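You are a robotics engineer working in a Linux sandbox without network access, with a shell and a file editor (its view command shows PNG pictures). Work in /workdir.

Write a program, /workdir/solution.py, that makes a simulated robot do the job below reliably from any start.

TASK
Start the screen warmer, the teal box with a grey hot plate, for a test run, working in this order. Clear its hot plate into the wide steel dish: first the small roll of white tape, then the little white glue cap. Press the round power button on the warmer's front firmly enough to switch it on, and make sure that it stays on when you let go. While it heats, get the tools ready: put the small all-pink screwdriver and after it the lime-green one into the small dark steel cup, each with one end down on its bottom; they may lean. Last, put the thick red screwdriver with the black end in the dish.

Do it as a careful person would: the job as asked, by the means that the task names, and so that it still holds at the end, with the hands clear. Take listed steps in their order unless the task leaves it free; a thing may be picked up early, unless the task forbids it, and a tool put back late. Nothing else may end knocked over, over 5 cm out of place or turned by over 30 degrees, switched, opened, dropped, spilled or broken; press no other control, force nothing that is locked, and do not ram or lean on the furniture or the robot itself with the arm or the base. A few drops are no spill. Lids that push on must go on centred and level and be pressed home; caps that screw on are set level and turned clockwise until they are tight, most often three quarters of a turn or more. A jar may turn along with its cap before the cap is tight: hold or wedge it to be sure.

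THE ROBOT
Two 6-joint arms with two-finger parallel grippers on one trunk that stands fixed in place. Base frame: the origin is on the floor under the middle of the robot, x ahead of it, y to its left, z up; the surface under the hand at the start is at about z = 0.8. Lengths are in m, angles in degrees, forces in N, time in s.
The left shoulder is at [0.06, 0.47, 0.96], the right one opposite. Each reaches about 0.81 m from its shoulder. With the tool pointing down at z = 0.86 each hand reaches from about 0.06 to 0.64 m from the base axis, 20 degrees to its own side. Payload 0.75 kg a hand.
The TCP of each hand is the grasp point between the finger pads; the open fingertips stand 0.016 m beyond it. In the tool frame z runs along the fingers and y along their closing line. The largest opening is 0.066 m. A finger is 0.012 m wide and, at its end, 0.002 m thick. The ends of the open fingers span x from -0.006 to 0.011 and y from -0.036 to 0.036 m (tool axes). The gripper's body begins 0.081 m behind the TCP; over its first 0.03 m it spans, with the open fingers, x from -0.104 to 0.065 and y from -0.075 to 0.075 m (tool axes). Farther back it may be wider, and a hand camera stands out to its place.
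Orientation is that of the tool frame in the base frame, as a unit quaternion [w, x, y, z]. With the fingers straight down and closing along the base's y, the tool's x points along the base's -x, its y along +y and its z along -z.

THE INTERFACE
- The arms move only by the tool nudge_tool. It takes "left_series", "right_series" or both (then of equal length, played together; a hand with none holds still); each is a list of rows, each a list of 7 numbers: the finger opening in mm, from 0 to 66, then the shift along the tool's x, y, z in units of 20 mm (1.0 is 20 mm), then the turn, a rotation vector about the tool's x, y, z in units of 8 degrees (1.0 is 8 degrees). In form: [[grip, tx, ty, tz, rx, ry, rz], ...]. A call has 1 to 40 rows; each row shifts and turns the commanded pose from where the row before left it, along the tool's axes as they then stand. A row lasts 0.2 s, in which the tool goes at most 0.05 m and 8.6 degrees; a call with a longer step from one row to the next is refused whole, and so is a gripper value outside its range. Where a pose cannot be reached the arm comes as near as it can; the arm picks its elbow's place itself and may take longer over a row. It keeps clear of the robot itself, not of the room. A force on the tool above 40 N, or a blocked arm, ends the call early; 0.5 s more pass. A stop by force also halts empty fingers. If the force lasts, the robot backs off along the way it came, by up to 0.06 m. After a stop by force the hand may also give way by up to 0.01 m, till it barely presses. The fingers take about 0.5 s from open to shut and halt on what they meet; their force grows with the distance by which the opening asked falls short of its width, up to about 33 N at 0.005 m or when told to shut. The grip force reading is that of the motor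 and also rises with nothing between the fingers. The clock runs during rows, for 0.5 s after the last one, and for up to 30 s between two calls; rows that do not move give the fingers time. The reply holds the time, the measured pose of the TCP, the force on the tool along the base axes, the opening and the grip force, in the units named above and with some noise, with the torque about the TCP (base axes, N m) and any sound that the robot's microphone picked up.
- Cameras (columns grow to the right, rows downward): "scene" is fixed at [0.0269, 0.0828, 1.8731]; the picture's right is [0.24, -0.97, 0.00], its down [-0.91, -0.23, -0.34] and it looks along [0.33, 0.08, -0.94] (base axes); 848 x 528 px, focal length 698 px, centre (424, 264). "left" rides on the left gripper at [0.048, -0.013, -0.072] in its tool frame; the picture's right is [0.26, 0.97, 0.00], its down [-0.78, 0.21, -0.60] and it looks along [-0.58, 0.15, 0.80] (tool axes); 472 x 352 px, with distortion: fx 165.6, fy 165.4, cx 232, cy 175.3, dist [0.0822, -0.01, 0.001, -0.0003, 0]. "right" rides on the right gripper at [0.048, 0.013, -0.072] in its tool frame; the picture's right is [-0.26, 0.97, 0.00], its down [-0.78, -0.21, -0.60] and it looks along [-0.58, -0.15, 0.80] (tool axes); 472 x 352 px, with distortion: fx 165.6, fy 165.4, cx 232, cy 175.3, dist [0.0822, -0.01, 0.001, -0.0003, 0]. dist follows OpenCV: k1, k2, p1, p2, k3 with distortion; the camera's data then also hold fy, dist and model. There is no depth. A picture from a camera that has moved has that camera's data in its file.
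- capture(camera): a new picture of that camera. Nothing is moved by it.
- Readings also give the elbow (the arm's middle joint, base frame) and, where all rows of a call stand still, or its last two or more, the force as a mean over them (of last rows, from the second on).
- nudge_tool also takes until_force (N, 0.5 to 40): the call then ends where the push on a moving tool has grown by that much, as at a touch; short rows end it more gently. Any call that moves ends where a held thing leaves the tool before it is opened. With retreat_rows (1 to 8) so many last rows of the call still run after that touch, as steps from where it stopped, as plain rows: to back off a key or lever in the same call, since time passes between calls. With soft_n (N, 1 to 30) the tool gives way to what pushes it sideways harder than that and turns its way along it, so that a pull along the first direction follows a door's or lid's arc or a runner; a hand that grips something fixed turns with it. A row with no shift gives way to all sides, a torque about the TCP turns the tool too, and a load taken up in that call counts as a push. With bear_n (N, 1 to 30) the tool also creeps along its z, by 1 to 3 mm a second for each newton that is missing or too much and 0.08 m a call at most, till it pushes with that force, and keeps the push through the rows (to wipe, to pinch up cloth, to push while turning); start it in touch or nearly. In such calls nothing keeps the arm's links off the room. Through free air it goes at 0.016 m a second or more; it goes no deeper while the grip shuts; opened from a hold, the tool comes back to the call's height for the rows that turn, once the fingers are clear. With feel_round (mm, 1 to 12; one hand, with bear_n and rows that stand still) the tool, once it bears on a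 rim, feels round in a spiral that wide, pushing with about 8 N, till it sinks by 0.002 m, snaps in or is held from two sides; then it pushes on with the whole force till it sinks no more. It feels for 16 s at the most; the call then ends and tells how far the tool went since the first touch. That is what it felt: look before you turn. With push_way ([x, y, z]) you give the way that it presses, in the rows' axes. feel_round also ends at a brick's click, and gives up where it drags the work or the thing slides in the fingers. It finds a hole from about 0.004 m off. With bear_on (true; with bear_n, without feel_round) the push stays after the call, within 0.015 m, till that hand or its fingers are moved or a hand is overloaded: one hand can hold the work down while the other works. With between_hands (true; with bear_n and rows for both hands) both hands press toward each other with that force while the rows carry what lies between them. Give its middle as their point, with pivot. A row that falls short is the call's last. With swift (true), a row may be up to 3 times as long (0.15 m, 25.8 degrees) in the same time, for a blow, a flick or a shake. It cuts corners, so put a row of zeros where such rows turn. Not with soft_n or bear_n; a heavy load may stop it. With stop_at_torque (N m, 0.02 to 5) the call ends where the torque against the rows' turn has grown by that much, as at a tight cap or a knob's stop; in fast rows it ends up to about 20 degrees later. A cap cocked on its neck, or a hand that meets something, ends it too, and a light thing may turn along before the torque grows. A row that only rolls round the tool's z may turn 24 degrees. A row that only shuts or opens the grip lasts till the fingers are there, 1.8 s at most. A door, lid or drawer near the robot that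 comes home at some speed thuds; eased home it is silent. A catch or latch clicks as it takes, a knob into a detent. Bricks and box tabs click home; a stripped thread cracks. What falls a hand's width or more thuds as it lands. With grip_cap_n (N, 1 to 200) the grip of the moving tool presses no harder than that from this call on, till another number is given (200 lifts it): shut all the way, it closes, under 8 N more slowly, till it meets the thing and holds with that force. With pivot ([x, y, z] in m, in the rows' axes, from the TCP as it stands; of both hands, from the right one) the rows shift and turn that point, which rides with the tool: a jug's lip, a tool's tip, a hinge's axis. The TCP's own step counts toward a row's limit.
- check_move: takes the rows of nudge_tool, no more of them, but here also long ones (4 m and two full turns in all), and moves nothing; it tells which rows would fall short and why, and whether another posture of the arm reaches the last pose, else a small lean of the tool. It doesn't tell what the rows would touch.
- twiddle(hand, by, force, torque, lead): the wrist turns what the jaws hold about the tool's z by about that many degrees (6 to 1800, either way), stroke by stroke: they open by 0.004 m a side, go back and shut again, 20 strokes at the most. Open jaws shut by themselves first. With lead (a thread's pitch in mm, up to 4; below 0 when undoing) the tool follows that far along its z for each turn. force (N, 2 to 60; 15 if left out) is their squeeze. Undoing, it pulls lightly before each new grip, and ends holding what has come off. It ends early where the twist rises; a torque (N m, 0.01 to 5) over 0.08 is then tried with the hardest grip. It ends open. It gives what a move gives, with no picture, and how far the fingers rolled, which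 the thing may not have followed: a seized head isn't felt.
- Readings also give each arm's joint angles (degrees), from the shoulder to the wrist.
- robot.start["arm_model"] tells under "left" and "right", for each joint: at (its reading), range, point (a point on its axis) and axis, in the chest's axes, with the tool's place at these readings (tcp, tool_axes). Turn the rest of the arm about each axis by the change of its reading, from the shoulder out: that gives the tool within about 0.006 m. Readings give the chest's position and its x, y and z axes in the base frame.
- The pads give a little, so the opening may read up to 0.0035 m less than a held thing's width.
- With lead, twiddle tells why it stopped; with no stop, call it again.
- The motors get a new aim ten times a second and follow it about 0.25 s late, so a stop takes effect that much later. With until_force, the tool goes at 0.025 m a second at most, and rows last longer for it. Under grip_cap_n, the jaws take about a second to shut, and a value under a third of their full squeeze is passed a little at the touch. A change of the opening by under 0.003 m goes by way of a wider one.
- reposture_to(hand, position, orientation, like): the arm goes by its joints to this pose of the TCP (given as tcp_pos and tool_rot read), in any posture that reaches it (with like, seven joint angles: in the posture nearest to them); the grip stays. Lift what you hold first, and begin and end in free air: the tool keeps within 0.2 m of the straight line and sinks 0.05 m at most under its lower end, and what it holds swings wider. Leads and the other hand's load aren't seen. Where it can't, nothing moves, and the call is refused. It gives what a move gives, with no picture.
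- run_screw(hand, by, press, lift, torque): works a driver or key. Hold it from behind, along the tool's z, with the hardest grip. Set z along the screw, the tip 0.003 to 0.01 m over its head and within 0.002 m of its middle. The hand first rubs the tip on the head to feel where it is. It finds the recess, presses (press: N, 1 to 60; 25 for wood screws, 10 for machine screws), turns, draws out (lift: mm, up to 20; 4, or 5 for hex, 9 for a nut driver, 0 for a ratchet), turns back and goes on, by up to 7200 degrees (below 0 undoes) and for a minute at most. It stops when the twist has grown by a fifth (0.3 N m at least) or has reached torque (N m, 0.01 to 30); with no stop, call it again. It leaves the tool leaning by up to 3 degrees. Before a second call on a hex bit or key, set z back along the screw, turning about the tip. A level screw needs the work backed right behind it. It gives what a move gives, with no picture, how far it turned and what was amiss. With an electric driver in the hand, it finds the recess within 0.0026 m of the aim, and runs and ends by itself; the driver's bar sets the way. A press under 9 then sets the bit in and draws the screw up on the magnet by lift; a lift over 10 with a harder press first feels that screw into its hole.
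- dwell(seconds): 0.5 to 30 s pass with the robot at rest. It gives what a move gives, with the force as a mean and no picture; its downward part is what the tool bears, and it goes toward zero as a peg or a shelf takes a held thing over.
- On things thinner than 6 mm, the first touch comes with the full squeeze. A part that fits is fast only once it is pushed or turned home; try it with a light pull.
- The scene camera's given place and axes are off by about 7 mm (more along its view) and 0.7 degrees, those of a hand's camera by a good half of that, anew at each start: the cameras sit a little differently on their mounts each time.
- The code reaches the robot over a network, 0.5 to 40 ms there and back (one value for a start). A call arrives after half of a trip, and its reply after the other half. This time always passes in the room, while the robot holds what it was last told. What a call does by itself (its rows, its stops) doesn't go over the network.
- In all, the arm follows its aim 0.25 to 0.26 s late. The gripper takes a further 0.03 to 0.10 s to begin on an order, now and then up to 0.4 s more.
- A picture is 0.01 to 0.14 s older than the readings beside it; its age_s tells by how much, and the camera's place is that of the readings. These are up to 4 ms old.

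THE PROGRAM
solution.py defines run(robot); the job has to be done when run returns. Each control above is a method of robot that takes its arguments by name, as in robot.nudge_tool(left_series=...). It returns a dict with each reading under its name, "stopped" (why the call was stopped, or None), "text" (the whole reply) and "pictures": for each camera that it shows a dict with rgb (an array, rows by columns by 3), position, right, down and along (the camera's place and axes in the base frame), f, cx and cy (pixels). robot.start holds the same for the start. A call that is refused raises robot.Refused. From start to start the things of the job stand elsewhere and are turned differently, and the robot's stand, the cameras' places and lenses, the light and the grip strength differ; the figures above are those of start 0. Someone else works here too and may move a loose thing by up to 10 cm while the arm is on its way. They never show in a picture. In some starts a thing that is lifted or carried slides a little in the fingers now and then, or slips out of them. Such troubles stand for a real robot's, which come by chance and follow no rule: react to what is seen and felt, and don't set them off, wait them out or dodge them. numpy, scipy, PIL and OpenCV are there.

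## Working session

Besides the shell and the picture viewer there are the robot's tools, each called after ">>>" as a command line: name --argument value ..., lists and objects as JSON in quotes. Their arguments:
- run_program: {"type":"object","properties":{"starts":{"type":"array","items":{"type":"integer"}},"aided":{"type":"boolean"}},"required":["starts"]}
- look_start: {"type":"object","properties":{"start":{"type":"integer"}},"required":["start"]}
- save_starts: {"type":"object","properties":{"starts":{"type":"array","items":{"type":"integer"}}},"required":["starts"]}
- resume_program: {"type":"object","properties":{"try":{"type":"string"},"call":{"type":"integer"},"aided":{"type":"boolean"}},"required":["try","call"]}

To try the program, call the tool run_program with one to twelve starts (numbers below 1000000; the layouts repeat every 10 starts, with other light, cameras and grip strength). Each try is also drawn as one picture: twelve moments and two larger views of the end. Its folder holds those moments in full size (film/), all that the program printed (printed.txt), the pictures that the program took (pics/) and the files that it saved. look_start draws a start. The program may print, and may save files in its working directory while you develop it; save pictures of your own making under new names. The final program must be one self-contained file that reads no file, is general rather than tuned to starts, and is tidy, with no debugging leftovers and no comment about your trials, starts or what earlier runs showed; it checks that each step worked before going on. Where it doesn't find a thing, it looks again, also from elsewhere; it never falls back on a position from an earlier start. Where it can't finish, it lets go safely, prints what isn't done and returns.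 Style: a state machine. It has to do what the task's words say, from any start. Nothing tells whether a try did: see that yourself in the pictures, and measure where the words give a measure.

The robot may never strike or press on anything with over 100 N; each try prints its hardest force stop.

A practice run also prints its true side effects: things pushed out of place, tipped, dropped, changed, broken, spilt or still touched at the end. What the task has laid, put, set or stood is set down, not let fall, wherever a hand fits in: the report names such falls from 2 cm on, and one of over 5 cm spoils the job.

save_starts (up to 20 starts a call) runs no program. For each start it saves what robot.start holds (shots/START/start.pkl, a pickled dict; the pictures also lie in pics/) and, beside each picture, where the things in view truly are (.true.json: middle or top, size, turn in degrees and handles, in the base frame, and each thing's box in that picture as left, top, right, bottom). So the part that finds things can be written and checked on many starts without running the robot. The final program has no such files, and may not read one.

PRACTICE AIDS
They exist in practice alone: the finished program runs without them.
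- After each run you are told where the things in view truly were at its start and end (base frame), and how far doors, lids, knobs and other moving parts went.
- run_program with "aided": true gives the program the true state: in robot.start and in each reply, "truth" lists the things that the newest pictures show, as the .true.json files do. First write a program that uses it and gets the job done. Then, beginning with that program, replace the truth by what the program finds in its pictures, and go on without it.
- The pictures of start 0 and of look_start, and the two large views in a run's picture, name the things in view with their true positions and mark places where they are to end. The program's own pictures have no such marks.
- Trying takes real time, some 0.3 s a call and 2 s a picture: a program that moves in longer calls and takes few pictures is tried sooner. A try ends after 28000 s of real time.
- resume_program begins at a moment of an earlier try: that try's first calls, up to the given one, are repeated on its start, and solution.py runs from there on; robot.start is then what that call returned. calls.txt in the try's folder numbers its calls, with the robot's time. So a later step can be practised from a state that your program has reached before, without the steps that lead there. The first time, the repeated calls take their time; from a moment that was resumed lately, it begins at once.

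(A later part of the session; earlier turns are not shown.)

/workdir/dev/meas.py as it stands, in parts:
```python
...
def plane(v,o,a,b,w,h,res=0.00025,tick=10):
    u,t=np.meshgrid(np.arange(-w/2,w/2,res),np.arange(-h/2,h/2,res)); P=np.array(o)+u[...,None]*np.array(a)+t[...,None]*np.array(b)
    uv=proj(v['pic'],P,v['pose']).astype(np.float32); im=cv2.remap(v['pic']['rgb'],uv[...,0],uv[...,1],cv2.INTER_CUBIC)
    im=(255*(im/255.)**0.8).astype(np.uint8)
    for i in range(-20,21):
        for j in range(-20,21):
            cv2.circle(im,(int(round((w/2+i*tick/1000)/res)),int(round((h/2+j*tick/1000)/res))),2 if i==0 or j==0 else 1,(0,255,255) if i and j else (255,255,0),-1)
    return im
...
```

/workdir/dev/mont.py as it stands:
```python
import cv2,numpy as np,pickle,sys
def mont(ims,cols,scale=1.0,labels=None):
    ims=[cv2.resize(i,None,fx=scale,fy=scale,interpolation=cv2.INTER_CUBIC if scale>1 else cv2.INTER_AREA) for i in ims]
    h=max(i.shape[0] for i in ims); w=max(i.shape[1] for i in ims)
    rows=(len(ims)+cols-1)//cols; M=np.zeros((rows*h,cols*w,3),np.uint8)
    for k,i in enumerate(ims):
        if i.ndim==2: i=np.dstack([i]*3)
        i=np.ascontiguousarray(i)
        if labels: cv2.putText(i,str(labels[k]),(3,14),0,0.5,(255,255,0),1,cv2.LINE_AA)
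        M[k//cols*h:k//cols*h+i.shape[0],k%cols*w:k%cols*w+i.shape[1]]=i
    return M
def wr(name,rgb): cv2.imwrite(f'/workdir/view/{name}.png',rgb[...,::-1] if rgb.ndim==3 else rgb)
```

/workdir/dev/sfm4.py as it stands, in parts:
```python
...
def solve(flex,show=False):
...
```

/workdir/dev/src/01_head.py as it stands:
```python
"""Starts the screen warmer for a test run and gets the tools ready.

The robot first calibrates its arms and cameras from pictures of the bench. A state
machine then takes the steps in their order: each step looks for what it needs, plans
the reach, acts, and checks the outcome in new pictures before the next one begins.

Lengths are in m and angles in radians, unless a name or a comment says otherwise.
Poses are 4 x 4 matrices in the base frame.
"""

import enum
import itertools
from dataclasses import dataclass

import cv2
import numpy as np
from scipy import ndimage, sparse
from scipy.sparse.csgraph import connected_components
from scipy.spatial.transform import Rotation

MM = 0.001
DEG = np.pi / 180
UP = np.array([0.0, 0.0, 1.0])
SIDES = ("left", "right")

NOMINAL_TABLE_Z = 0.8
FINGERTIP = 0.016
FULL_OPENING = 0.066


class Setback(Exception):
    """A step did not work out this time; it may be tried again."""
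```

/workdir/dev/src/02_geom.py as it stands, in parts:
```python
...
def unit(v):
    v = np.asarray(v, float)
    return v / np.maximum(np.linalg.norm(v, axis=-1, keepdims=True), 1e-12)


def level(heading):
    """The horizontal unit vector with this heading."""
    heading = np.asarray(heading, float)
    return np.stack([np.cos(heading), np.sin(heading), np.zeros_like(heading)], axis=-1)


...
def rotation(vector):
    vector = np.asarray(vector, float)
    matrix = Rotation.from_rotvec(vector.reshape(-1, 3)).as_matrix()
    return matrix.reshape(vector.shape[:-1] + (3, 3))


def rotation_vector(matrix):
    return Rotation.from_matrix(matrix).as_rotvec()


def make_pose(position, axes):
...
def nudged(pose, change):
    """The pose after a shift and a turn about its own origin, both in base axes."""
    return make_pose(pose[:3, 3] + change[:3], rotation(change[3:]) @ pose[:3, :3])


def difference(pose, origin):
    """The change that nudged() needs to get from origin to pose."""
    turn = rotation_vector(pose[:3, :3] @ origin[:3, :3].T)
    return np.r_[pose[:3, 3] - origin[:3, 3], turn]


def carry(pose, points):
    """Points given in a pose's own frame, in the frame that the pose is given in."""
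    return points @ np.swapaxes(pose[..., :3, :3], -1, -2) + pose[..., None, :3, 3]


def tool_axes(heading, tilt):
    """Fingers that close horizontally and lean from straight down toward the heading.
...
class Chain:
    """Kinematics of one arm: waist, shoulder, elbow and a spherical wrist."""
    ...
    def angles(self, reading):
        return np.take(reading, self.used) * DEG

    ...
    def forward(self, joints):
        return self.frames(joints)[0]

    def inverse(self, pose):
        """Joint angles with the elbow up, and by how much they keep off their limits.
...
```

```bash
cd /workdir; cat > dev/src/03_view.py <<'E'
# ------------------------------------------------------------------------------- views


def finger_corners(opening, sign):
    """The corners of one finger's hull, in the tool frame."""
    half = opening / 2
    return np.array([
        (x, sign * y, z)
        for z, xs, thickness in FINGER_SECTIONS
        for x in xs
        for y in (half, half + thickness)
    ])


class View:
    """A picture with its lens, its camera's pose, and a mask of what the robot hides."""

    def __init__(self, camera, picture):
        self.camera = camera
        self.rgb = np.ascontiguousarray(picture["rgb"][..., :3])
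        axes = np.column_stack([picture["right"], picture["down"], picture["along"]])
        self.read_pose = make_pose(picture["position"], Rotation.from_matrix(axes).as_matrix())
        self.pose = self.read_pose
        self.focal = np.array([picture["f"], picture.get("fy", picture["f"])])
        self.centre = np.array([picture["cx"], picture["cy"]])
        self.distortion = np.asarray(picture.get("dist", np.zeros(5)), float)
        self.joints = None
        self.clear = np.ones(self.rgb.shape[:2], np.float32)

    @property
    def position(self):
        return self.pose[:3, 3]

    def project(self, points):
        """Pixel places of points; those behind or far beside the camera get -1000."""
        local = (points - self.position) @ self.pose[:3, :3]
        depth = np.maximum(local[..., 2], 1e-6)
        x, y = local[..., 0] / depth, local[..., 1] / depth
        k1, k2, p1, p2, _ = self.distortion
        r2 = x * x + y * y
        gain = 1 + r2 * (k1 + r2 * k2)
        u = x * gain + 2 * p1 * x * y + p2 * (r2 + 2 * x * x)
        v = y * gain + 2 * p2 * x * y + p1 * (r2 + 2 * y * y)
        pixels = np.stack([u, v], axis=-1) * self.focal + self.centre
        return np.where((r2 < 5)[..., None], pixels, -1000.0)

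    def bearings(self, pixels):
        """Unit rays through pixels, in the camera's own axes."""
        ideal = (np.reshape(pixels, (-1, 1, 2)) - self.centre) / self.focal
        criteria = (cv2.TERM_CRITERIA_COUNT, 20, 0)
        flat = cv2.undistortPointsIter(ideal, np.eye(3), self.distortion, None, None, criteria)
        return unit(np.column_stack([flat.reshape(-1, 2), np.ones(len(flat))]))

    def pixel_size(self, points):
        """How long a stretch one pixel covers at these points."""
        return np.maximum((points - self.position) @ self.pose[:3, 2], 0.02) / self.focal[0]

    def sample(self, image, points):
        """The image's values where the points appear, and zero outside the picture."""
        pixels = self.project(points).astype(np.float32).reshape(-1, 2)
        padded = np.pad(pixels, ((0, -len(pixels) % 1024), (0, 0))).reshape(-1, 1024, 2)
        values = cv2.remap(image, padded, None, cv2.INTER_LINEAR)
        values = values.reshape((-1,) + image.shape[2:])[: len(pixels)]
        return values.reshape(points.shape[:-1] + image.shape[2:])

    def hide(self, corners, margin=0):
        """Masks the convex body with these corners."""
        share = np.linspace(0, 1, 24)[:, None, None, None]
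        pixels = self.project(corners[:, None] * share + corners[None] * (1 - share))
        pixels = pixels[pixels[..., 0] > -1000]
        if len(pixels):
            hull = cv2.convexHull(np.round(pixels).astype(np.int32))
            cv2.fillConvexPoly(self.clear, hull, 0)
            cv2.polylines(self.clear, [hull], True, 0, 2 * margin + 1)


class Sheet:
    """A grid of points on a horizontal plane, onto which views are rectified."""

    def __init__(self, low, high, height, step):
        x, y = np.meshgrid(*(np.arange(low[i], high[i], step) for i in (0, 1)), indexing="ij")
        self.points = np.dstack([x, y, np.full_like(x, height)])
        self.step = step

    @classmethod
    def around(cls, centre, reach, height, step):
        return cls(centre[:2] - reach, centre[:2] + reach, height, step)

    def place(self, cells):
        """The points at (row, column) cells, which need not be whole numbers."""
        cells = np.asarray(cells, float)
        flat = np.concatenate([cells, np.zeros(cells.shape[:-1] + (1,))], axis=-1)
        return self.points[0, 0] + flat * self.step


E
cat > dev/src/04_calib.py <<'E'
# ------------------------------------------------------------------------- calibration


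class Features:
    """SIFT features of a view, taken from its picture rectified onto the table."""

    def __init__(self, view, bounds):
        height = view.position[2] - NOMINAL_TABLE_Z
        low = np.maximum(view.position[:2] - 2 * height, bounds[0])
        high = np.minimum(view.position[:2] + 2 * height, bounds[1])
        sheet = Sheet(low, high, NOMINAL_TABLE_Z, np.clip(height / 270, 0.6 * MM, 1.1 * MM))
        grey = cv2.cvtColor(view.rgb, cv2.COLOR_RGB2GRAY)
        image = view.sample((255 * (grey / 255) ** 0.6).astype(np.uint8), sheet.points)
        usable = (view.sample(view.clear, sheet.points) > 0.99).astype(np.uint8)
        usable = cv2.erode(usable, np.ones((9, 9)))
        sift = cv2.SIFT_create(3000, contrastThreshold=0.02, enable_precise_upscale=True)
        spots = {k.pt: k for k in sift.detect(image, usable) if k.size < 14}
        for spot in spots.values():
            spot.angle = 0
        spots, descriptors = sift.compute(image, list(spots.values()))
        if not spots:
            raise Setback(f"the {view.camera} camera shows no detail of the bench")
        self.points = sheet.place([spot.pt[::-1] for spot in spots])
        self.bearings = view.bearings(view.project(self.points))
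        self.descriptors = np.sqrt(descriptors / (descriptors.sum(axis=1, keepdims=True) + 1))

    def match(self, other):
        """Index pairs of alike features that also agree about the table's plane."""
        likeness = self.descriptors @ other.descriptors.T
        apart = cdist(self.points, other.points)
        likeness[apart > 0.07] = 0
        rows = np.arange(len(likeness))
        best = likeness.argmax(axis=1)
        mutual = likeness.argmax(axis=0)[best] == rows
        first = likeness[rows, best]
        likeness[rows, best] = 0
        good = mutual & (first > 0.85) & (1 - first < 0.6 * (1 - likeness.max(axis=1)))
        pairs = np.column_stack([rows[good], best[good]])
        if len(pairs) >= 10:
            here, there = self.points[pairs[:, 0], :2], other.points[pairs[:, 1], :2]
            _, agree = cv2.findHomography(here / MM, there / MM, cv2.RANSAC, 2.5)
            if agree is not None and agree.sum() >= 10:
                return pairs[agree[:, 0] > 0]
        return pairs[:0]


class Calibration:
    """Where the hands and cameras truly are, as opposed to where they are read.

    The unknowns are each arm's joint offsets, each camera's seat on its mount and the
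    table's height. They are fitted to features that several views have in common.
    """

    JOINTS = {"left": slice(0, 6), "right": slice(12, 18)}
    MOUNT = {"left": slice(6, 12), "right": slice(18, 24), "scene": slice(24, 30)}
    ARM_SPREAD = [1.0 * DEG] * 3 + [3.0 * DEG] * 3 + [4 * MM] * 3 + [0.4 * DEG] * 3
    SPREAD = np.array(2 * ARM_SPREAD + [8 * MM] * 3 + [0.7 * DEG] * 3 + [5 * MM])
    VIEW_SPREAD = np.array([0.5 * MM] * 3 + [0.12 * DEG] * 3)

    def __init__(self, chains):
        self.chains = chains
        self.values = np.zeros(len(self.SPREAD))

    @property
    def table(self):
        return NOMINAL_TABLE_Z + self.values[-1]

    def offsets(self, side):
        return self.values[self.JOINTS[side]]

    def correction(self, side, joints, values=None):
        """The motion that takes whatever rides on a hand from its read to its true place."""
        values = self.values if values is None else values
        true, read = self.chains[side].forward(joints + [values[self.JOINTS[side]], np.zeros(6)])
        return true @ np.linalg.inv(read)

    def camera_pose(self, view, values=None):
        values = self.values if values is None else values
        seat = values[self.MOUNT[view.camera]]
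        pose = view.read_pose @ make_pose(seat[:3], rotation(seat[3:]))
        if view.camera in SIDES:
            pose = self.correction(view.camera, view.joints, values) @ pose
        return pose

    def fit(self, views, bounds):
        """Adjusts the unknowns; tells for each view how many features bear it out."""
        owner, track, bearings, points = self._tracks([Features(v, bounds) for v in views])
        poses = np.array([self.camera_pose(view) for view in views])
        focal = np.array([view.focal[0] for view in views])[owner]
        across = unit(np.cross(bearings, [0, 1, 0]))
        normals = np.stack([across, np.cross(bearings, across)], axis=1) * focal[:, None, None]
        for softness in np.maximum(20 * 0.65 ** np.arange(16), 0.7):
            miss = self._step(views, poses, points, owner, track, normals, softness)
        for view in views:
            view.pose = self.camera_pose(view)
        return np.bincount(owner, miss < 1.0, len(views))

    @staticmethod
    def _tracks(features):
        """Joins matched features into tracks that each stand for one point of the bench."""
        first = np.cumsum([0] + [len(f.points) for f in features])
        links = np.concatenate([
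            features[i].match(features[j]) + (first[i], first[j])
            for i, j in itertools.combinations(range(len(features)), 2)
        ])
        if len(links) < 100:
            raise Setback("the cameras' pictures have too little in common")
        graph = sparse.coo_matrix((np.ones(len(links)), links.T), shape=(first[-1],) * 2)
        label = connected_components(graph, directed=False)[1]
        shared = np.bincount(label)[label] >= 2
        owner = np.repeat(np.arange(len(features)), np.diff(first))[shared]
        _, sample, track = np.unique(label[shared], return_index=True, return_inverse=True)
        bearings = np.concatenate([f.bearings for f in features])[shared]
        points = np.concatenate([f.points for f in features])[shared][sample]
        return owner, track, bearings, points

    def _step(self, views, poses, points, owner, track, normals, softness):
        """One Gauss-Newton step of the bundle adjustment; returns the misses in pixels."""
        count, unknowns = len(points), len(self.values)
        size = 6 * len(views) + unknowns

        def rows(values, first_column, width):
            """Sparse Jacobian rows, each with one run of values from its first column on."""
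            values = values.reshape(-1, values.shape[-1])
            columns = first_column.reshape(-1, 1) + np.arange(values.shape[1])
            starts = np.arange(len(values) + 1) * values.shape[1]
            shape = (len(values), width)
            return sparse.csr_matrix((values.ravel(), columns.ravel(), starts), shape=shape)

        # Each feature's ray should pass through its point.
        offset = points[track] - poses[owner, :3, 3]
        distance = np.linalg.norm(offset, axis=1)[:, None, None]
        ray = unit(offset)[:, None, :]
        planes = normals @ np.swapaxes(poses[owner, :3, :3], 1, 2)
        error = np.sum(planes * ray, axis=2)
        miss = np.linalg.norm(error, axis=1)
        weight = (2 / np.sqrt(1 + (miss / softness) ** 2))[:, None, None]
        slope = (planes - error[..., None] * ray) / distance * weight
        turn = np.cross(planes, ray) * weight
        by_point = [rows(slope, np.repeat(3 * track, 2), 3 * count)]
        by_camera = [rows(np.dstack([-slope, turn]), np.repeat(6 * owner, 2), size)]
        errors = [(error * weight[..., 0]).ravel()]

        # Most points lie on the table or on flat things; none lies under it.
        rise = points[:, 2] - self.table
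        spread = np.where(rise > 0, 2.5 * MM, 1.5 * MM)
        weight = 0.3 / np.sqrt(spread**2 + rise**2)[:, None]
        by_point.append(rows(weight, 3 * np.arange(count) + 2, 3 * count))
        by_camera.append(rows(-weight, np.full(count, size - 1), size))
        errors.append(rise * weight[:, 0])

        # Each view stands near where the unknowns put it, and these are small.
        prior = np.diag(1 / np.r_[np.tile(self.VIEW_SPREAD, len(views)), self.SPREAD])
        departure = []
        for i, view in enumerate(views):
            expected = self.camera_pose(view)
            departure.append(difference(poses[i], expected))
            for k, probe in enumerate(np.eye(unknowns) * 1e-5):
                change = difference(self.camera_pose(view, self.values + probe), expected) / 1e-5
                prior[6 * i : 6 * i + 6, k - unknowns] = -change / self.VIEW_SPREAD
        departure = np.r_[np.ravel(departure), self.values] * np.diag(prior)

        by_point, by_camera = sparse.vstack(by_point), sparse.vstack(by_camera)
        errors = np.concatenate(errors)
        blocks = (by_point.T @ by_point + sparse.identity(3 * count)).tobsr((3, 3))
        blocks.data = np.linalg.inv(blocks.data)
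        mixed = by_camera.T @ by_point
        pull = by_point.T @ errors
        normal = (by_camera.T @ by_camera - mixed @ blocks @ mixed.T).toarray() + prior.T @ prior
        gradient = by_camera.T @ errors - mixed @ (blocks @ pull) + prior.T @ departure
        step = -np.linalg.solve(normal, gradient)
        points -= (blocks @ (pull + mixed.T @ step)).reshape(-1, 3)
        for i in range(len(views)):
            poses[i] = nudged(poses[i], step[6 * i : 6 * i + 6])
        self.values += step[-unknowns:]
        return miss


E
cat > dev/src/05_arm.py <<'E'
# -------------------------------------------------------------------------------- arms


class Rig:
    """The robot as a whole: its newest readings, its calibration, arms and cameras."""

    def __init__(self, robot):
        self.robot = robot
        self.readings = robot.start
        start = robot.start
        chest = make_pose(start["chest position"], np.transpose(start["chest axes"]))
        chains = {side: Chain(start["arm_model"][side], chest) for side in SIDES}
        self.calibration = Calibration(chains)
        self.arms = {side: Arm(self, side, chains[side]) for side in SIDES}

    def look(self, camera):
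        view = View(camera, self.robot.capture(camera=camera)["pictures"][camera])
        if camera in SIDES:
            view.joints = self.arms[camera].read_joints()
        view.pose = self.calibration.camera_pose(view)
        if camera in SIDES:
            self.arms[camera].mask_fingers(view)
        return view


class Arm:
    """One arm. Poses and joint angles are true ones, unless their name says "read"."""

    def __init__(self, rig, side, chain):
        self.rig = rig
        self.side = side
        self.chain = chain
        self.outward = 1 if side == "left" else -1
        self.grip = FULL_OPENING
        self.aim = self.read_pose()

    def reading(self, name):
        return np.asarray(self.rig.readings[f"{self.side}_{name}"], float)

    def read_joints(self):
        return self.chain.angles(self.reading("joint angles"))

    def read_pose(self):
        axes = Rotation.from_quat(np.roll(self.reading("tool_rot"), -1)).as_matrix()
        return make_pose(self.reading("tcp_pos"), axes)

    @property
    def offsets(self):
        return self.rig.calibration.offsets(self.side)

    @property
    def pose(self):
        return self.rig.calibration.correction(self.side, self.read_joints()) @ self.read_pose()

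    @property
    def opening(self):
        return float(self.reading("opening"))

    def as_read(self, pose):
        """What the readings show when the tool truly stands at this pose."""
        return self.chain.forward(self.chain.inverse(pose)[0] - self.offsets)

    def station(self, swing, radius, height, turn=0.0, tilt=0.0):
        """A pose given about the shoulder; swing and turn count toward the arm's own side."""
        azimuth = swing * self.outward
        position = self.chain.shoulder + radius * level(azimuth)
        position[2] = self.rig.calibration.table + height
        return make_pose(position, tool_axes(azimuth + turn * self.outward, tilt))

    def mask_fingers(self, view):
        hand = self.rig.calibration.correction(self.side, view.joints) @ self.read_pose()
        for sign in (-1, 1):
            view.hide(carry(hand, finger_corners(self.opening, sign)), margin=3)

    def follow(self, read_poses, rest=1, **options):
        """Leads the commanded pose through the poses, one row each; tells why it stopped."""
        rows = []
        for pose in read_poses:
            step = np.linalg.inv(self.aim) @ pose
            turn = rotation_vector(step[:3, :3])
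            rows.append([self.grip / MM, *(step[:3, 3] / 0.02), *(turn / (8 * DEG))])
            self.aim = pose
        rows += [[self.grip / MM] + [0] * 6] * rest
        for first in range(0, len(rows), 40):
            series = np.array(rows[first : first + 40]).tolist()
            reply = self.rig.robot.nudge_tool(**{f"{self.side}_series": series}, **options)
            self.rig.readings = reply
            if reply["stopped"]:
                self.aim = self.read_pose()
                return reply["stopped"]
        return None

    @staticmethod
    def pace(distance, angle, speed):
        """The shares of a move at which its rows end, so that it starts and ends gently."""
        rows = max(distance / (0.2 * speed), angle / (7.5 * DEG), 1e-6)
        count = int(np.ceil(rows))
        steps = np.r_[0.3, 0.65, np.ones(count - 1), 0.65, 0.3] if count > 2 else np.ones(count)
        return np.cumsum(steps) / steps.sum()

    def swing(self, pose, speed=0.2):
        """Moves to the pose by turning all joints evenly."""
        start = self.chain.inverse(self.aim)[0]
        change = self.chain.inverse(pose)[0] - self.offsets - start
        path = self.chain.forward(start + np.linspace(0, 1, 41)[:, None] * change)
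        steps = np.array([difference(b, a) for a, b in zip(path, path[1:])])
        distance, angle = 40 * np.linalg.norm(steps.reshape(-1, 2, 3), axis=2).max(axis=0)
        shares = self.pace(distance, angle, speed)
        return self.follow(self.chain.forward(start + shares[:, None] * change))

    def slide(self, change, speed=0.06, **options):
        """Shifts and turns the commanded pose evenly, the TCP in a straight line."""
        distance, angle = np.linalg.norm(np.reshape(change, (2, 3)), axis=1)
        poses = [nudged(self.aim, s * change) for s in self.pace(distance, angle, speed)]
        return self.follow(poses, **options)

    def glide(self, pose, speed=0.06, **options):
        return self.slide(difference(self.as_read(pose), self.aim), speed, **options)

    def set_grip(self, opening, **options):
        self.grip = float(np.clip(opening, 0, FULL_OPENING))
        return self.follow([], rest=2, **options)


E
python3 - <<'E'
import re
p='/workdir/dev/src/01_head.py'; s=open(p).read()
s=s.replace("from scipy.spatial.transform","from scipy.spatial.distance import cdist\nfrom scipy.spatial.transform")
s=s.replace("FULL_OPENING = 0.066\n","""FULL_OPENING = 0.066
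# A finger's cross-sections: tool z, extent along tool x, thickness outward from the pad.
FINGER_SECTIONS = (
    (FINGERTIP, (-0.005, 0.005), 0.002),
    (-0.045, (-0.012, 0.030), 0.035),
    (-0.080, (-0.012, 0.030), 0.035),
)
""")
open(p,'w').write(s)
E
cat > dev/rec.py <<'E'


# ---- development only
import pickle as _pickle, time as _time, traceback as _tb, builtins as _bi
_DBG=open('dbg.txt','w'); _STASH=[]; _CLOCK=[0,0]
def dbg(*a):
    with np.printoptions(suppress=True,precision=4,linewidth=220): _bi.print(f'[{_CLOCK[0]} {_CLOCK[1]:.0f}s]',*a,file=_DBG,flush=True)
class _Rec:
    def __init__(s,r): s.r=r; s.start=r.start; s.Refused=r.Refused; s.calls=[]
    def __getattr__(s,n):
        def f(**k):
            out=getattr(s.r,n)(**k); _CLOCK[0]+=1; _CLOCK[1]=out.get('clock',_CLOCK[1])
            s.calls.append((n,k,{a:b for a,b in out.items() if a!='pictures'}))
            if out['stopped']: dbg('STOPPED',n,out['stopped'])
            extra=[l for l in out['text'].split('\n') if 'sound' in l or 'heard' in l or 'micro' in l]
            if extra: dbg('SOUND',extra)
            return out
        return f
_VIEWS=[]
_look=Rig.look
def _look2(self,camera,*a,**k):
    v=_look(self,camera,*a,**k)
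    _VIEWS.append(dict(call=_CLOCK[0],cam=camera,view=v,readings={a:b for a,b in self.readings.items() if a not in('pictures','text','arm_model')},cal=self.calibration.values.copy()))
    v.index=len(_VIEWS)-1
    return v
Rig.look=_look2
_run=run
def run(robot):
    r=_Rec(robot); t=_time.process_time()
    try: _run(r)
    except BaseException:
        dbg(_tb.format_exc()); raise
    finally:
        dbg('cpu',_time.process_time()-t)
        vs=[]
        for x in _VIEWS:
            d={k:v for k,v in x['view'].__dict__.items() if k in('camera','rgb','read_pose','pose','focal','centre','distortion','joints','index')}
            d['clear']=np.packbits(x['view'].clear>0.5); vs.append(dict(x,view=d))
        _pickle.dump(dict(start={k:v for k,v in robot.start.items() if k!='pictures'},calls=r.calls,views=vs,stash=_STASH),open('log.pkl','wb'))
E
cat > dev/e2.py <<'E'
SURVEY=[(25,0.30,0.28,0,0),(15,0.38,0.24,-50,10),(-10,0.30,0.32,45,-10),(-25,0.42,0.23,-90,0),(-30,0.40,0.23,-150,0),(-40,0.36,0.25,60,15),(-45,0.52,0.22,0,25),(-55,0.42,0.23,-45,-15)]
def run(robot):
    rig=Rig(robot); L,R=rig.arms['left'],rig.arms['right']
    def rep(a,tag):
        q=a.chain.inverse(a.aim)[0]; dbg(tag,a.side,'lag mm',(difference(a.read_pose(),a.aim)[:3]*1000).round(1),'dq',((a.read_joints()-q)/DEG).round(1),'q',(q/DEG).round(0),'F',a.reading('force'))
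    def park(a): a.swing(a.station(65*DEG,0.24,0.28)); rep(a,'park')
    park(R); park(L)
    views=[rig.look('scene')]
    for a in (R,L):
        for s,r,h,t,ti in SURVEY:
            a.swing(a.station(s*DEG,r,h,t*DEG,ti*DEG)); rep(a,'survey'); views.append(rig.look(a.side))
        park(a)
    t=_time.process_time()
    n=rig.calibration.fit(views,(np.array([0.2,-0.8]),np.array([1.1,1.0])))
    dbg(n,_time.process_time()-t,rig.calibration.values)
    def P(p,h=0,t=0): return make_pose(p,tool_axes(h*DEG,t*DEG))
    for p in [P([0.38,0.6,1.0]),P([0.425,0.58,0.94],17,30),P([0.355,0.58,0.95],20,30),P([0.30,0.5,0.96],40,0),P([0.26,0.57,0.93]),P([0.37,0.4,1.0]),P([0.37,0.23,0.93],-144,-20),P([0.37,0.23,0.86],-144,-20),P([0.48,0.17,0.92],-14,20),P([0.48,0.17,0.87],-14,20),P([0.42,0.12,0.95],-45,10),P([0.52,0.06,0.93],-42,25),P([0.58,0,0.89],-42,38),P([0.45,0.2,1.0],-30,10)]:
        L.swing(p); rep(L,'low'); rig.look('left')
    # fingers seen from the other hand
    R.swing(R.station(-30*DEG,0.35,0.25)); R.swing(P([0.45,-0.03,1.02],90,30))
    for p,g in [(P([0.45,0.17,1.0],0,0),66),(P([0.45,0.17,1.0],0,0),20),(P([0.45,0.19,1.0],-90,0),20)]:
        L.swing(p); L.set_grip(g*MM); rig.look('right'); rig.look('left')
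    L.set_grip(0.066); park(L)
    for p in [P([0.45,-0.2,1.0],45),P([0.5,-0.21,0.9],83,-20),P([0.5,-0.21,0.86],83,-20),P([0.42,-0.1,0.97],45),P([0.36,0.03,0.96],60,25),P([0.36,0.08,0.94],60,45),P([0.52,-0.08,0.95],42,25)]:
        R.swing(p); rep(R,'low'); rig.look('right')
    park(R); rig.look('scene')
E
cat > dev/build.sh <<'E'
#!/bin/bash
# usage: build.sh final | build.sh dev [experiment.py]
cd /workdir
if [ "$1" = final ]; then cat dev/src/*.py > solution.py
else cat dev/src/*.py $2 dev/rec.py > solution.py; fi
python3 -m py_compile solution.py && wc -l solution.py
E
chmod +x dev/build.sh; dev/build.sh dev dev/e2.py
```

```text
652 solution.py
```

>>> run_program --starts '[4]'

```text
start 4: the program ran to its end; ended at 178 s after 97 calls; force stops 0; side effects: none; picture: runs/004_start4/film.png
truly, at the start (base frame, m): tape roll middle [0.425, 0.58, 0.891], turned -90.0 degrees; steel parts dish middle [0.595, -0.019, 0.821], turned -90.0 degrees; glue cap middle [0.355, 0.58, 0.895], turned -90.0 degrees; screen warmer key middle [0.313, 0.57, 0.837], slid to -0.0 (shut 0.0, open 0.002); pink screwdriver middle [0.498, -0.232, 0.806], turned 83.0 degrees; steel rinse cup middle [0.439, 0.067, 0.826], turned 26.0 degrees; green screwdriver middle [0.383, 0.239, 0.807], turned -144.0 degrees; red screwdriver middle [0.499, 0.163, 0.808], turned -104.0 degrees; screen film middle [0.344, -0.078, 0.811], turned -172.0 degrees; opened phone middle [0.344, -0.075, 0.807], turned 8.0 degrees; gold screwdriver middle [0.431, 0.33, 0.806], turned 11.0 degrees; green swivel cap middle [0.336, 0.204, 0.81], turned to 0.0 degrees (shut 0.0, open 360.0); speaker mesh middle [0.323, -0.188, 0.803], turned -142.0 degrees; silicone repair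 mat middle [0.378, -0.163, 0.802], turned -90.0 degrees; phone back cover middle [0.48, -0.077, 0.808], turned 94.0 degrees; red swivel cap middle [0.43, 0.18, 0.809], turned to -0.0 degrees (shut 0.0, open 360.0)
truly, at the end (base frame, m): tape roll middle [0.425, 0.58, 0.891], turned -90.0 degrees; steel parts dish middle [0.595, -0.019, 0.821], turned -90.0 degrees; glue cap middle [0.355, 0.58, 0.895], turned -90.0 degrees; screen warmer key middle [0.313, 0.57, 0.837], slid to -0.0 (shut 0.0, open 0.002); pink screwdriver middle [0.498, -0.232, 0.806], turned 83.0 degrees; steel rinse cup middle [0.439, 0.067, 0.826], turned 26.0 degrees; green screwdriver middle [0.383, 0.239, 0.807], turned -144.0 degrees; red screwdriver middle [0.499, 0.163, 0.808], turned -104.0 degrees; screen warmer middle [0.39, 0.65, 0.842], turned -90.0 degrees; main board middle [0.35, -0.83, 0.801], turned -78.0 degrees; screen warmer cord middle [0.366, 0.912, 0.81]; pliers middle [0.349, -0.958, 0.808], turned -10.0 degrees; red lead middle [0.476, -0.598, 0.805]; black wrapper middle [0.437, -0.499, 0.8], its own corners [[0.398, -0.48, 0.8], [0.409, -0.534, 0.8], [0.476, -0.518, 0.8], [0.465, -0.465, 0.801]], 100% lying open
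truly, parts that move: screen warmer key slides from 0 (shut) to 2 (open) mm: -0 at the start, -0 to -0 on the way, -0 at the end; green swivel cap turns from 0 (shut) to 360 (open) degrees: 0 at the start, 0 to 0 on the way, 0 at the end; red swivel cap turns from 0 (shut) to 360 (open) degrees: -0 at the start, -0 to -0 on the way, -0 at the end; gold swivel cap turns from 0 (shut) to 360 (open) degrees: 0.1 at the start, 0.1 to 0.1 on the way, 0.1 at the end; broad tweezer leg turns from 0 (shut) to 4 (open) degrees: -0 at the start, -0 to -0 on the way, -0 at the end; fine tweezer leg turns from 0 (shut) to 6 (open) degrees: -0 at the start, -0 to -0 on the way, -0 at the end; pink swivel cap turns from 0 (shut) to 360 (open) degrees: -0 at the start, -0 to -0 on the way, -0 at the end; battery starter key slides from 0 (shut) to 2 (open) mm: -0 at the start, -0 to -0 on the way, -0 at the end
```

```bash
cd /workdir; cut -c1-210 runs/004_start4/dbg.txt | sed 's/  */ /g'; cat > dev/lib.py <<'E'
import glob,pickle,sys,json
sys.path.insert(0,'/workdir/dev')
from mont import mont,wr
for f in sorted(glob.glob('/workdir/dev/src/*.py')): exec(compile(open(f).read(),f,'exec'))
np.set_printoptions(suppress=True,precision=4,linewidth=200)
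def dbg(*a): pass
def load(run):
    d=pickle.load(open(glob.glob(f'/workdir/runs/{run}*/log.pkl')[0],'rb')); vs=[]
    for x in d['views']:
        v=View.__new__(View); v.__dict__.update(x['view']); h,w=v.rgb.shape[:2]
        v.clear=np.unpackbits(v.clear)[:h*w].reshape(h,w).astype(np.float32); v.readings=x['readings']; v.call=x['call']; v.cal=x['cal']; vs.append(v)
    class Rb: start=d['start']
    rig=Rig(Rb); rig.calibration.values=vs[-1].cal.copy() if vs else 0
    for v in vs: v.pose=rig.calibration.camera_pose(v)
    return d,vs,rig
def shown(v,gamma=0.8):
    im=(255*(v.rgb/255.)**gamma).astype(np.uint8); e=cv2.morphologyEx((v.clear>0.5).astype(np.uint8),cv2.MORPH_GRADIENT,np.ones((2,2)))>0; im[e]=(255,0,255); return im
def dots(im,v,P,col=(0,255,0),s=1):
    for u in v.project(np.reshape(P,(-1,3))):
        if u[0]>-500: cv2.circle(im,(int(round((u[0]+.5)*s-.5)),int(round((u[1]+.5)*s-.5))),1,col,-1)
    return im
E
python3 - <<'E'
exec(open('/workdir/dev/lib.py').read())
d,vs,rig=load('004')
k=[31,33,35,32,34,36]
wr('a',mont([shown(vs[i],0.6) for i in k],3,1.3,k))
E
```

```text
[1 8s] park right lag mm [ 0.9 -4.7 -11. ] dq [-1.1 2.4 0.2 1. 0. -1.3] q [-65. -22. 109. 0. 94. -0.] F [ 5.3 -10. 6. ]
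[2 11s] park left lag mm [ 2.4 2.3 -3.3] dq [-0.2 1.2 -0.3 0.6 0.1 -0.7] q [-65. -22. 109. -0. 94. -0.] F [ 5.8 10.3 7.1]
[4 14s] survey right lag mm [-6.3 -2.1 -5.8] dq [-2.1 -0.3 1.4 1.8 -0.1 -1.8] q [-25. -11. 98. 0. 93. -0.] F [-9.7 3.4 -6.2]
[6 17s] survey right lag mm [-4.9 -1.2 -5. ] dq [-1.2 -0. 1.1 1.4 0.3 -1. ] q [-19. 0. 94. 8. 80. -55.] F [-12.5 4.7 -5.5]
[8 20s] survey right lag mm [ 2.2 -4.3 -9.9] dq [-1.6 0.9 1.2 1. -0.5 -1.6] q [ 6. -6. 86. 7. 108. 42.] F [ 0.8 -0.8 -10. ]
[10 26s] survey right lag mm [-2.3 -2.9 2.1] dq [-0.7 -0.9 0.9 1. -0.3 -0.4] q [ 25. 12. 80. -0. 88. -90.] F [-7.4 -3.5 -1. ]
[12 29s] survey right lag mm [ 2.2 -0.3 -6.9] dq [-0.5 0.9 -0. 0.7 -0.1 -0.4] q [ 30. 8. 86. -0. 86. -150.] F [12.9 6.4 1.9]
[14 36s] survey right lag mm [ 1.4 0.3 -4.5] dq [-0.5 0.6 0.1 0.8 -0.2 -0.6] q [ 48. -4. 98. -14. 81. 69.] F [10.1 11.6 5.7]
[16 39s] survey right lag mm [-2.6 -1.4 5.6] dq [-0.1 -1. 0.4 0.7 0.2 -0.3] q [45. 15. 81. 0. 59. -0.] F [-6.2 -4.2 -0.5]
[18 42s] survey right lag mm [-0.7 -1.8 4.8] dq [-0.2 -1. 0.4 0.4 -0.2 0.2] q [ 60. 20. 70. -10. 102. -41.] F [ -8.5 -16.7 -7.3]
[20 48s] park right lag mm [ -1.8 -3.6 -12.4] dq [-1.6 2. 0.8 1. -0.1 -1.8] q [-65. -22. 109. 0. 94. -0.] F [ 6.8 -10.7 7.5]
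[21 51s] survey left lag mm [-4.3 -1.9 -2.1] dq [-0.4 -0.6 0.9 0.5 0.1 -0.4] q [-25. -11. 98. -0. 93. -0.] F [-11.2 -4.2 -7.1]
[23 54s] survey left lag mm [-4. 0.4 -0.5] dq [-0.3 -0.5 0.7 0. 0.2 0.2] q [-19. 0. 94. 8. 80. -55.] F [-12. -3.7 -3.9]
[25 57s] survey left lag mm [ 1.8 0.1 -7.7] dq [-0.2 1. 0.6 0.2 -0.2 -0.5] q [ 6. -6. 86. 7. 108. 42.] F [-0.3 1.9 -9.5]
[27 63s] survey left lag mm [-1.9 2.7 -0.1] dq [-0.2 -0.2 0.3 0. 0.4 -0.1] q [ 25. 12. 80. -0. 88. -90.] F [-12.1 6.1 -4.3]
[29 66s] survey left lag mm [ 3.3 -0.2 -8.8] dq [-0.2 1.8 -0.6 -0.1 0.4 0.1] q [ 30. 8. 86. -0. 86. -150.] F [16.5 -8.9 5.9]
[31 73s] survey left lag mm [ 1.6 -1.6 -5.1] dq [ 0.1 1.2 -0.3 -0.2 0.3 0.3] q [ 48. -4. 98. -14. 81. 69.] F [ 10.4 -11.4 6.1]
[33 76s] survey left lag mm [-4. 1.9 -2. ] dq [ 0.4 -0.3 0.7 -0.6 0.3 0.6] q [45. 15. 81. -0. 59. -0.] F [-12.3 11.3 -5. ]
[35 80s] survey left lag mm [ 0.3 1.2 -0.6] dq [ 0. 0.1 -0.1 -0.4 0.4 0.3] q [ 60. 20. 70. -10. 102. -41.] F [-9.1 18. -8.4]
[37 86s] park left lag mm [ 1.8 1.9 -4.2] dq [-0.4 1.2 -0.1 0.7 -0. -0.7] q [-65. -22. 109. -0. 94. -0.] F [ 6.1 10.6 8.5]
[37 86s] [316. 53. 46. 161. 157. 176. 249. 155. 191. 48. 38. 95. 172. 104. 112. 218. 271.] 7.9715260379999995 [ 0.0062 -0.0007 0.001 -0.001 -0.0152 0.0238 -0.0015 0.0018 0.0003 -0.003 0.0049 0.003
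 -0.0058 0.0079 0.0069 0.0032]
[38 96s] low left lag mm [-3.5 -0.8 -1.7] dq [-0.4 -0.3 0.6 0.5 0. -0. ] q [-22. -1. 103. 0. 79. -23.] F [-12.4 -4.5 -4.8]
[40 98s] low left lag mm [ 0.7 -0.7 -7.1] dq [ 0. 1.3 -0.4 0.5 0.5 -0.2] q [-17. -7. 127. -0. 30. -1.] F [13.6 5.1 0.5]
[42 99s] low left lag mm [ 2.7 -0.6 -1.2] dq [-0.1 0.7 -0.4 1. -0. -0.8] q [-21. -21. 138. 1. 33. -2.] F [12.6 2. -1.6]
[44 102s] low left lag mm [-0.7 -0.1 -0.7] dq [-0.3 -0.3 0.4 0.3 -0.3 -0.6] q [ -7. -19. 129. 0. 71. 31.] F [-7.7 -0.6 -3.4]
[46 104s] low left lag mm [ 1.2 -1.2 -0.7] dq [-0. 0.6 -0.4 0.6 0.2 -0.6] q [-27. -20. 136. 0. 65. -28.] F [11. 3.5 3. ]
[48 107s] low left lag mm [-3.3 2.3 -2.1] dq [-0.6 -0.7 1.2 0.4 -0.7 -0.6] q [ 12. -6. 109. 0. 78. 11.] F [-12.4 3.7 -6.6]
[50 113s] low left lag mm [-1.5 3.1 -0. ] dq [-0.2 -0.3 0.4 -0. 0.2 0.1] q [ 47. 9. 106. -22. 65. -88.] F [-8.1 10.3 -0.5]
[52 114s] low left lag mm [ 1.9 -1.7 3.6] dq [ 0.1 -0.1 -0.6 -0.1 0.5 0.2] q [ 47. 16. 111. -25. 54. -82.] F [ 1.6 -2.3 6.4]
[54 119s] low left lag mm [-3.2 1.2 -0.8] dq [ 0.3 -0.3 0.6 -0.4 0.3 -0.2] q [ 38. 23. 87. -10. 53. 29.] F [-13.8 9.5 -1. ]
[56 120s] low left lag mm [ 0. -1.2 5.1] dq [ 0.2 -0.5 -0.1 -0.1 0.3 -0.4] q [ 38. 27. 91. -12. 45. 31.] F [ 1.8 -2.2 6.2]
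[58 122s] low left lag mm [ -0.3 3.2 -18.5] dq [ 0. 1.8 0.5 -0.6 -0.2 0.4] q [44. 24. 79. 0. 69. -2.] F [-1.7 3.1 -9. ]
[60 124s] low left lag mm [-3.4 0.4 -2.8] dq [ 0.3 0. 0.4 -0.2 0.5 0.1] q [41. 39. 59. 0. 57. -2.] F [-18.4 15. -1.1]
[62 126s] low left lag mm [ 0.8 0.9 -4.5] dq [ 0. 0.6 -0.4 -0.5 0.3 0.4] q [42. 55. 42. -0. 46. -1.] F [10.4 -7.6 4.5]
[64 129s] low left lag mm [ 1.3 -2.3 -12.3] dq [ 0.3 1.6 -0.2 -0.2 -0.1 -0.2] q [35. 16. 80. -1. 74. 4.] F [10.4 -7.4 -1.3]
[81 155s] park left lag mm [ 0.8 1.6 -4. ] dq [-0.6 1. -0. 0.8 0. -0.7] q [-65. -22. 108. 0. 95. -1.] F [5.6 9.9 5.5]
[82 158s] low right lag mm [ 0.5 3.3 -11.4] dq [-0.1 1.2 0.3 0.9 -0.7 -0.2] q [ 35. 24. 68. -1. 88. -12.] F [18.2 13. 2.5]
[84 160s] low right lag mm [-0.8 0.7 3.3] dq [-0.3 -0.6 0.3 1. -0.1 0.3] q [ 37. 46. 51. -15. 97. -48.] F [-22.5 -16.9 -3.4]
[86 161s] low right lag mm [1.2 3.8 7.2] dq [-0.1 -0.3 -1.1 0.9 0.5 -0.3] q [ 37. 48. 55. -15. 91. -47.] F [4.3 2.9 5.5]
[88 164s] low right lag mm [ 1.7 -1.1 -13.3] dq [-0.4 1.6 -0.1 0.6 0. -0.6] q [46. 34. 57. -1. 89. -1.] F [18.7 18.9 2.5]
[90 166s] low right lag mm [ 2. -1.3 -13.1] dq [-0.3 1.3 -0.2 0.4 0.3 -0. ] q [59. 30. 69. -0. 56. -3.] F [13.3 21.5 1.5]
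[92 168s] low right lag mm [ 1.7 -0.8 -6.7] dq [-0.1 0.7 -0.3 -0.3 0.4 0.2] q [62. 31. 80. -4. 24. 2.] F [ 7.1 10.9 -0.6]
[94 170s] low right lag mm [-1.1 0.3 4.3] dq [-0.2 -0.7 0.5 1. -0.3 -0.3] q [40. 35. 62. 0. 57. -4.] F [-17. -13.7 -4.6]
[96 178s] park right lag mm [ 1.7 -4.9 -12.3] dq [-1.2 2.2 0.6 1.3 -0.6 -1.6] q [-65. -22. 108. -1. 94. -2.] F [ 6.8 -11.1 3.7]
[97 178s] cpu 8.703610808
```

View /workdir/view/a.png

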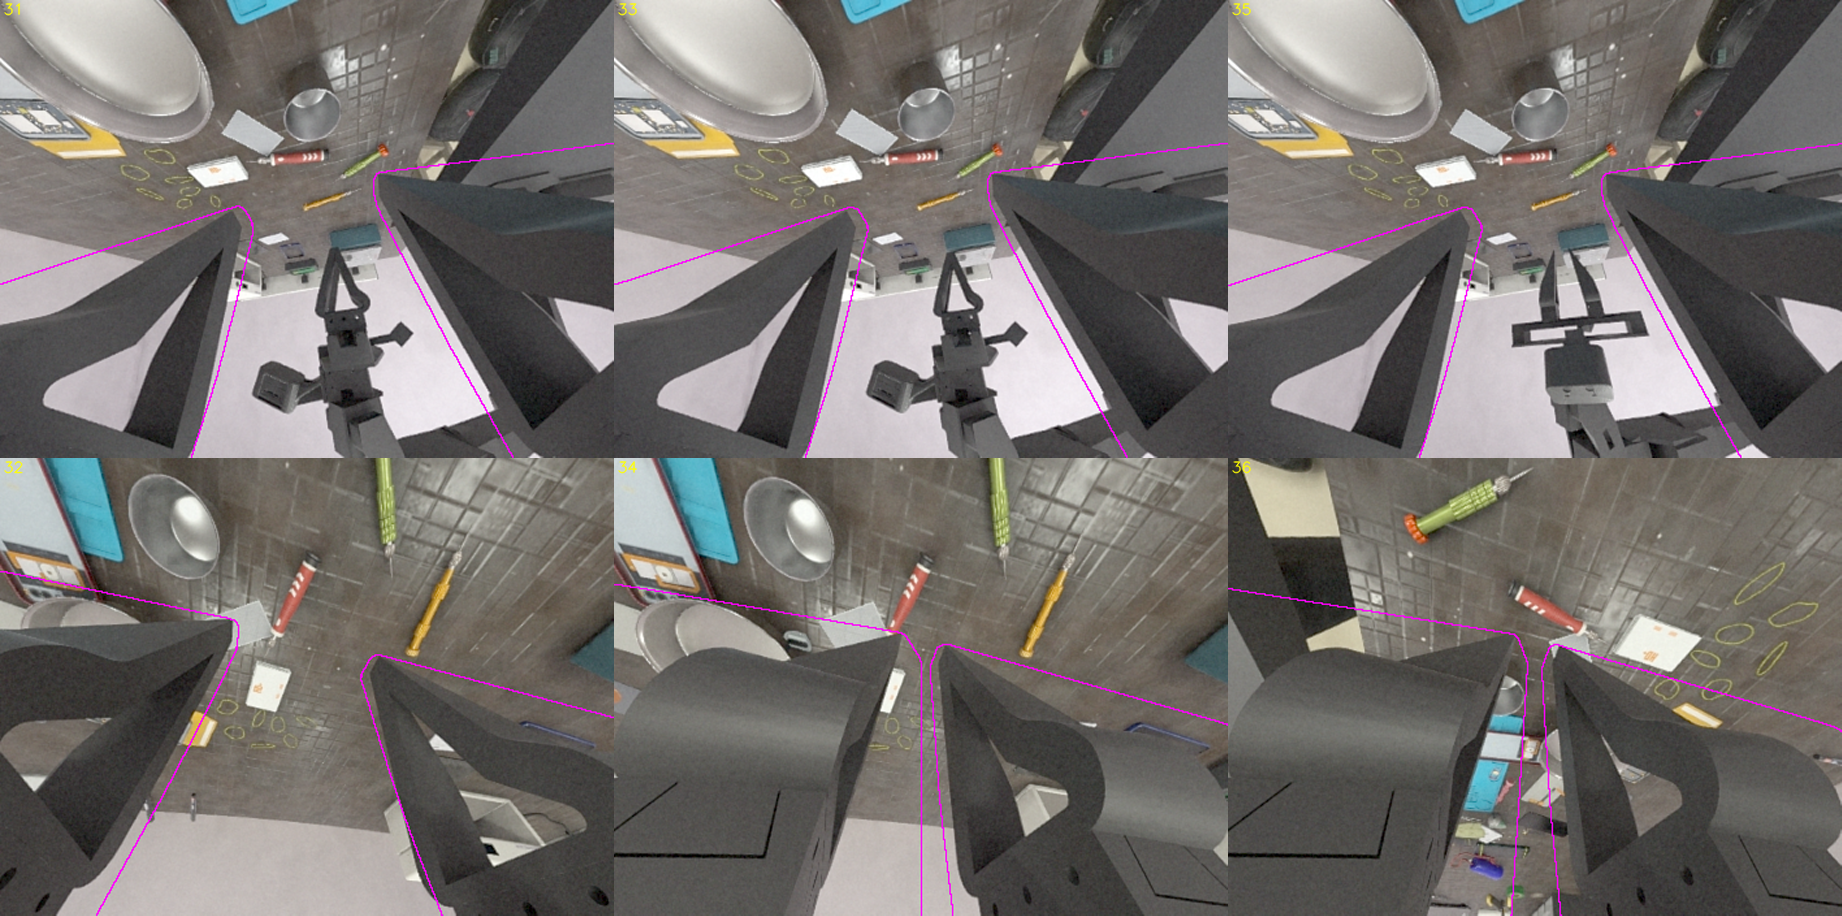

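```bash
cd /workdir; cat >> dev/lib.py <<'E'
def plane(v,o,a,b,w,h,res,tick=10,gamma=0.7):
    u,t=np.meshgrid(np.arange(-w/2,w/2,res),np.arange(-h/2,h/2,res)); P=np.array(o)+u[...,None]*np.array(a)+t[...,None]*np.array(b)
    uv=v.project(P).astype(np.float32); im=cv2.remap(v.rgb,uv[...,0],uv[...,1],cv2.INTER_CUBIC)
    im=(255*(im/255.)**gamma).astype(np.uint8)
    if tick:
      for i in range(-20,21):
        for j in range(-20,21):
            cv2.circle(im,(int(round((w/2+i*tick/1000)/res)),int(round((h/2+j*tick/1000)/res))),2 if i==0 or j==0 else 1,(0,255,255) if i and j else (255,255,0),-1)
    return im
def handpose(rig,v,side):
    rig.readings=v.readings; return rig.arms[side].pose
E
python3 - <<'E'
exec(open('/workdir/dev/lib.py').read())
d,vs,rig=load('004')
ims=[]
for i,yo in((31,-0.033),(31,0)):
    T=handpose(rig,vs[i],'left'); ims.append(plane(vs[i],carry(T,np.array([[0,yo,-0.07]]))[0],T[:3,0],T[:3,2],0.24,0.2,0.0004))
T=handpose(rig,vs[35],'left'); ims.append(plane(vs[35],carry(T,np.array([[-0.01,0,-0.07]]))[0],T[:3,1],T[:3,2],0.24,0.2,0.0004))
wr('a',mont(ims,3))
E
cat > dev/evalcal.py <<'E'
# truth for hand views: add them to the offline map (fixed landmarks) and compare with the calibration's prediction
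exec(open('/workdir/dev/lib.py').read())
from scipy.optimize import least_squares
def tri(vs,uvs):
    A=np.zeros((3,3));b=np.zeros(3)
    for v,uv in zip(vs,uvs):
        d=v.pose[:3,:3]@v.bearings(uv)[0]; M=np.eye(3)-np.outer(d,d); A+=M;b+=M@v.position
    return np.linalg.solve(A,b)
B=(np.array([0.2,-0.8]),np.array([1.1,1.0]))
for run in sys.argv[1:]:
    d,vs,rig=load(run); c=rig.calibration; v0=c.values.copy()
    use=[v for v in vs if v.camera=='scene' or v.readings[v.camera+'_opening']>0.06]
    before=[(v.pose.copy(),handpose(rig,v,v.camera) if v.camera!='scene' else None) for v in use]
    n=c.fit(use,B)
    print(run,n); 
    for s in (slice(0,12),slice(12,24),slice(24,31)): print((v0[s]*1000).round(1),'\n',(c.values[s]*1000).round(1))
    for v,(p,h) in list(zip(use,before))[17:]:
        if v.camera!='scene': print(v.index,v.camera,'cam',(difference(v.pose,p)*1000).round(1),'tcp',(difference(handpose(rig,v,v.camera),h)[:3]*1000).round(1))
E
python3 dev/evalcal.py 004 | sed 's/  */ /g' | awk 'NR<10 || NR%3==0'
```

```text
004 [1837. 34. 40. 166. 171. 225. 264. 324. 258. 97. 61. 136. 216. 152. 158. 316. 371. 91. 0. 30. 23. 9. 82. 196. 124. 172. 90. 217. 178. 0. 176. 453. 195.
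 504. 496. 349. 321. 275. 332. 102. 41. 210. 1831.]
[ 6.2 -0.7 1. -1. -15.2 23.8 -1.5 1.8 0.3 -3. 4.9 3.4] 
 [ 5.2 2. 0.1 -1.3 -16.1 23.5 -1.7 1.8 0.1 -3.1 5.5 4. ]
[-7.3 0.1 3.2 15.3 2.6 27. -0.9 -2.8 -1. -2. -3.8 -2. ] 
 [-8.7 0.7 3.4 16.1 0.4 25.9 -0.8 -3.7 -0.2 -2.4 -3.6 -2. ]
[ 1.5 -0.7 3.5 -5.8 7.9 6.9 3.2] 
 [ 3.1 1. 4.1 -3.8 6.4 6.6 0.9]
17 left cam [ 0.3 0.3 -0.5 0.6 1.2 0.6] tcp [ 0.3 0.6 -0.7]
20 left cam [ 0.6 0.1 -0.2 0.7 1.6 0.6] tcp [ 0.4 0.4 -0.4]
23 left cam [ 0.4 0.2 -0.6 0.5 0.2 0. ] tcp [ 0.5 0.1 -0.8]
26 left cam [ 0.3 0. -0.9 1.6 0.6 0.7] tcp [ 0.5 0.3 -1.1]
29 left cam [ 0.3 0.3 -1.3 1.6 0.1 1.2] tcp [ 0.6 0.5 -1.5]
32 left cam [ 0.7 -0.2 -0.9 1.6 0.8 0.7] tcp [ 0.7 0.2 -1.1]
37 right cam [ 0.2 -0.3 -1.5 1.8 -0.9 -0.3] tcp [ 0.6 -0.2 -0.3]
40 right cam [ 0.3 -0.3 -1.5 1.9 -0.6 -0.3] tcp [ 0.7 -0.1 -0.4]
43 right cam [ 0.7 -0. -1.5 1.4 -1.2 -0.5] tcp [ 0.7 -0.3 -0.2]
```

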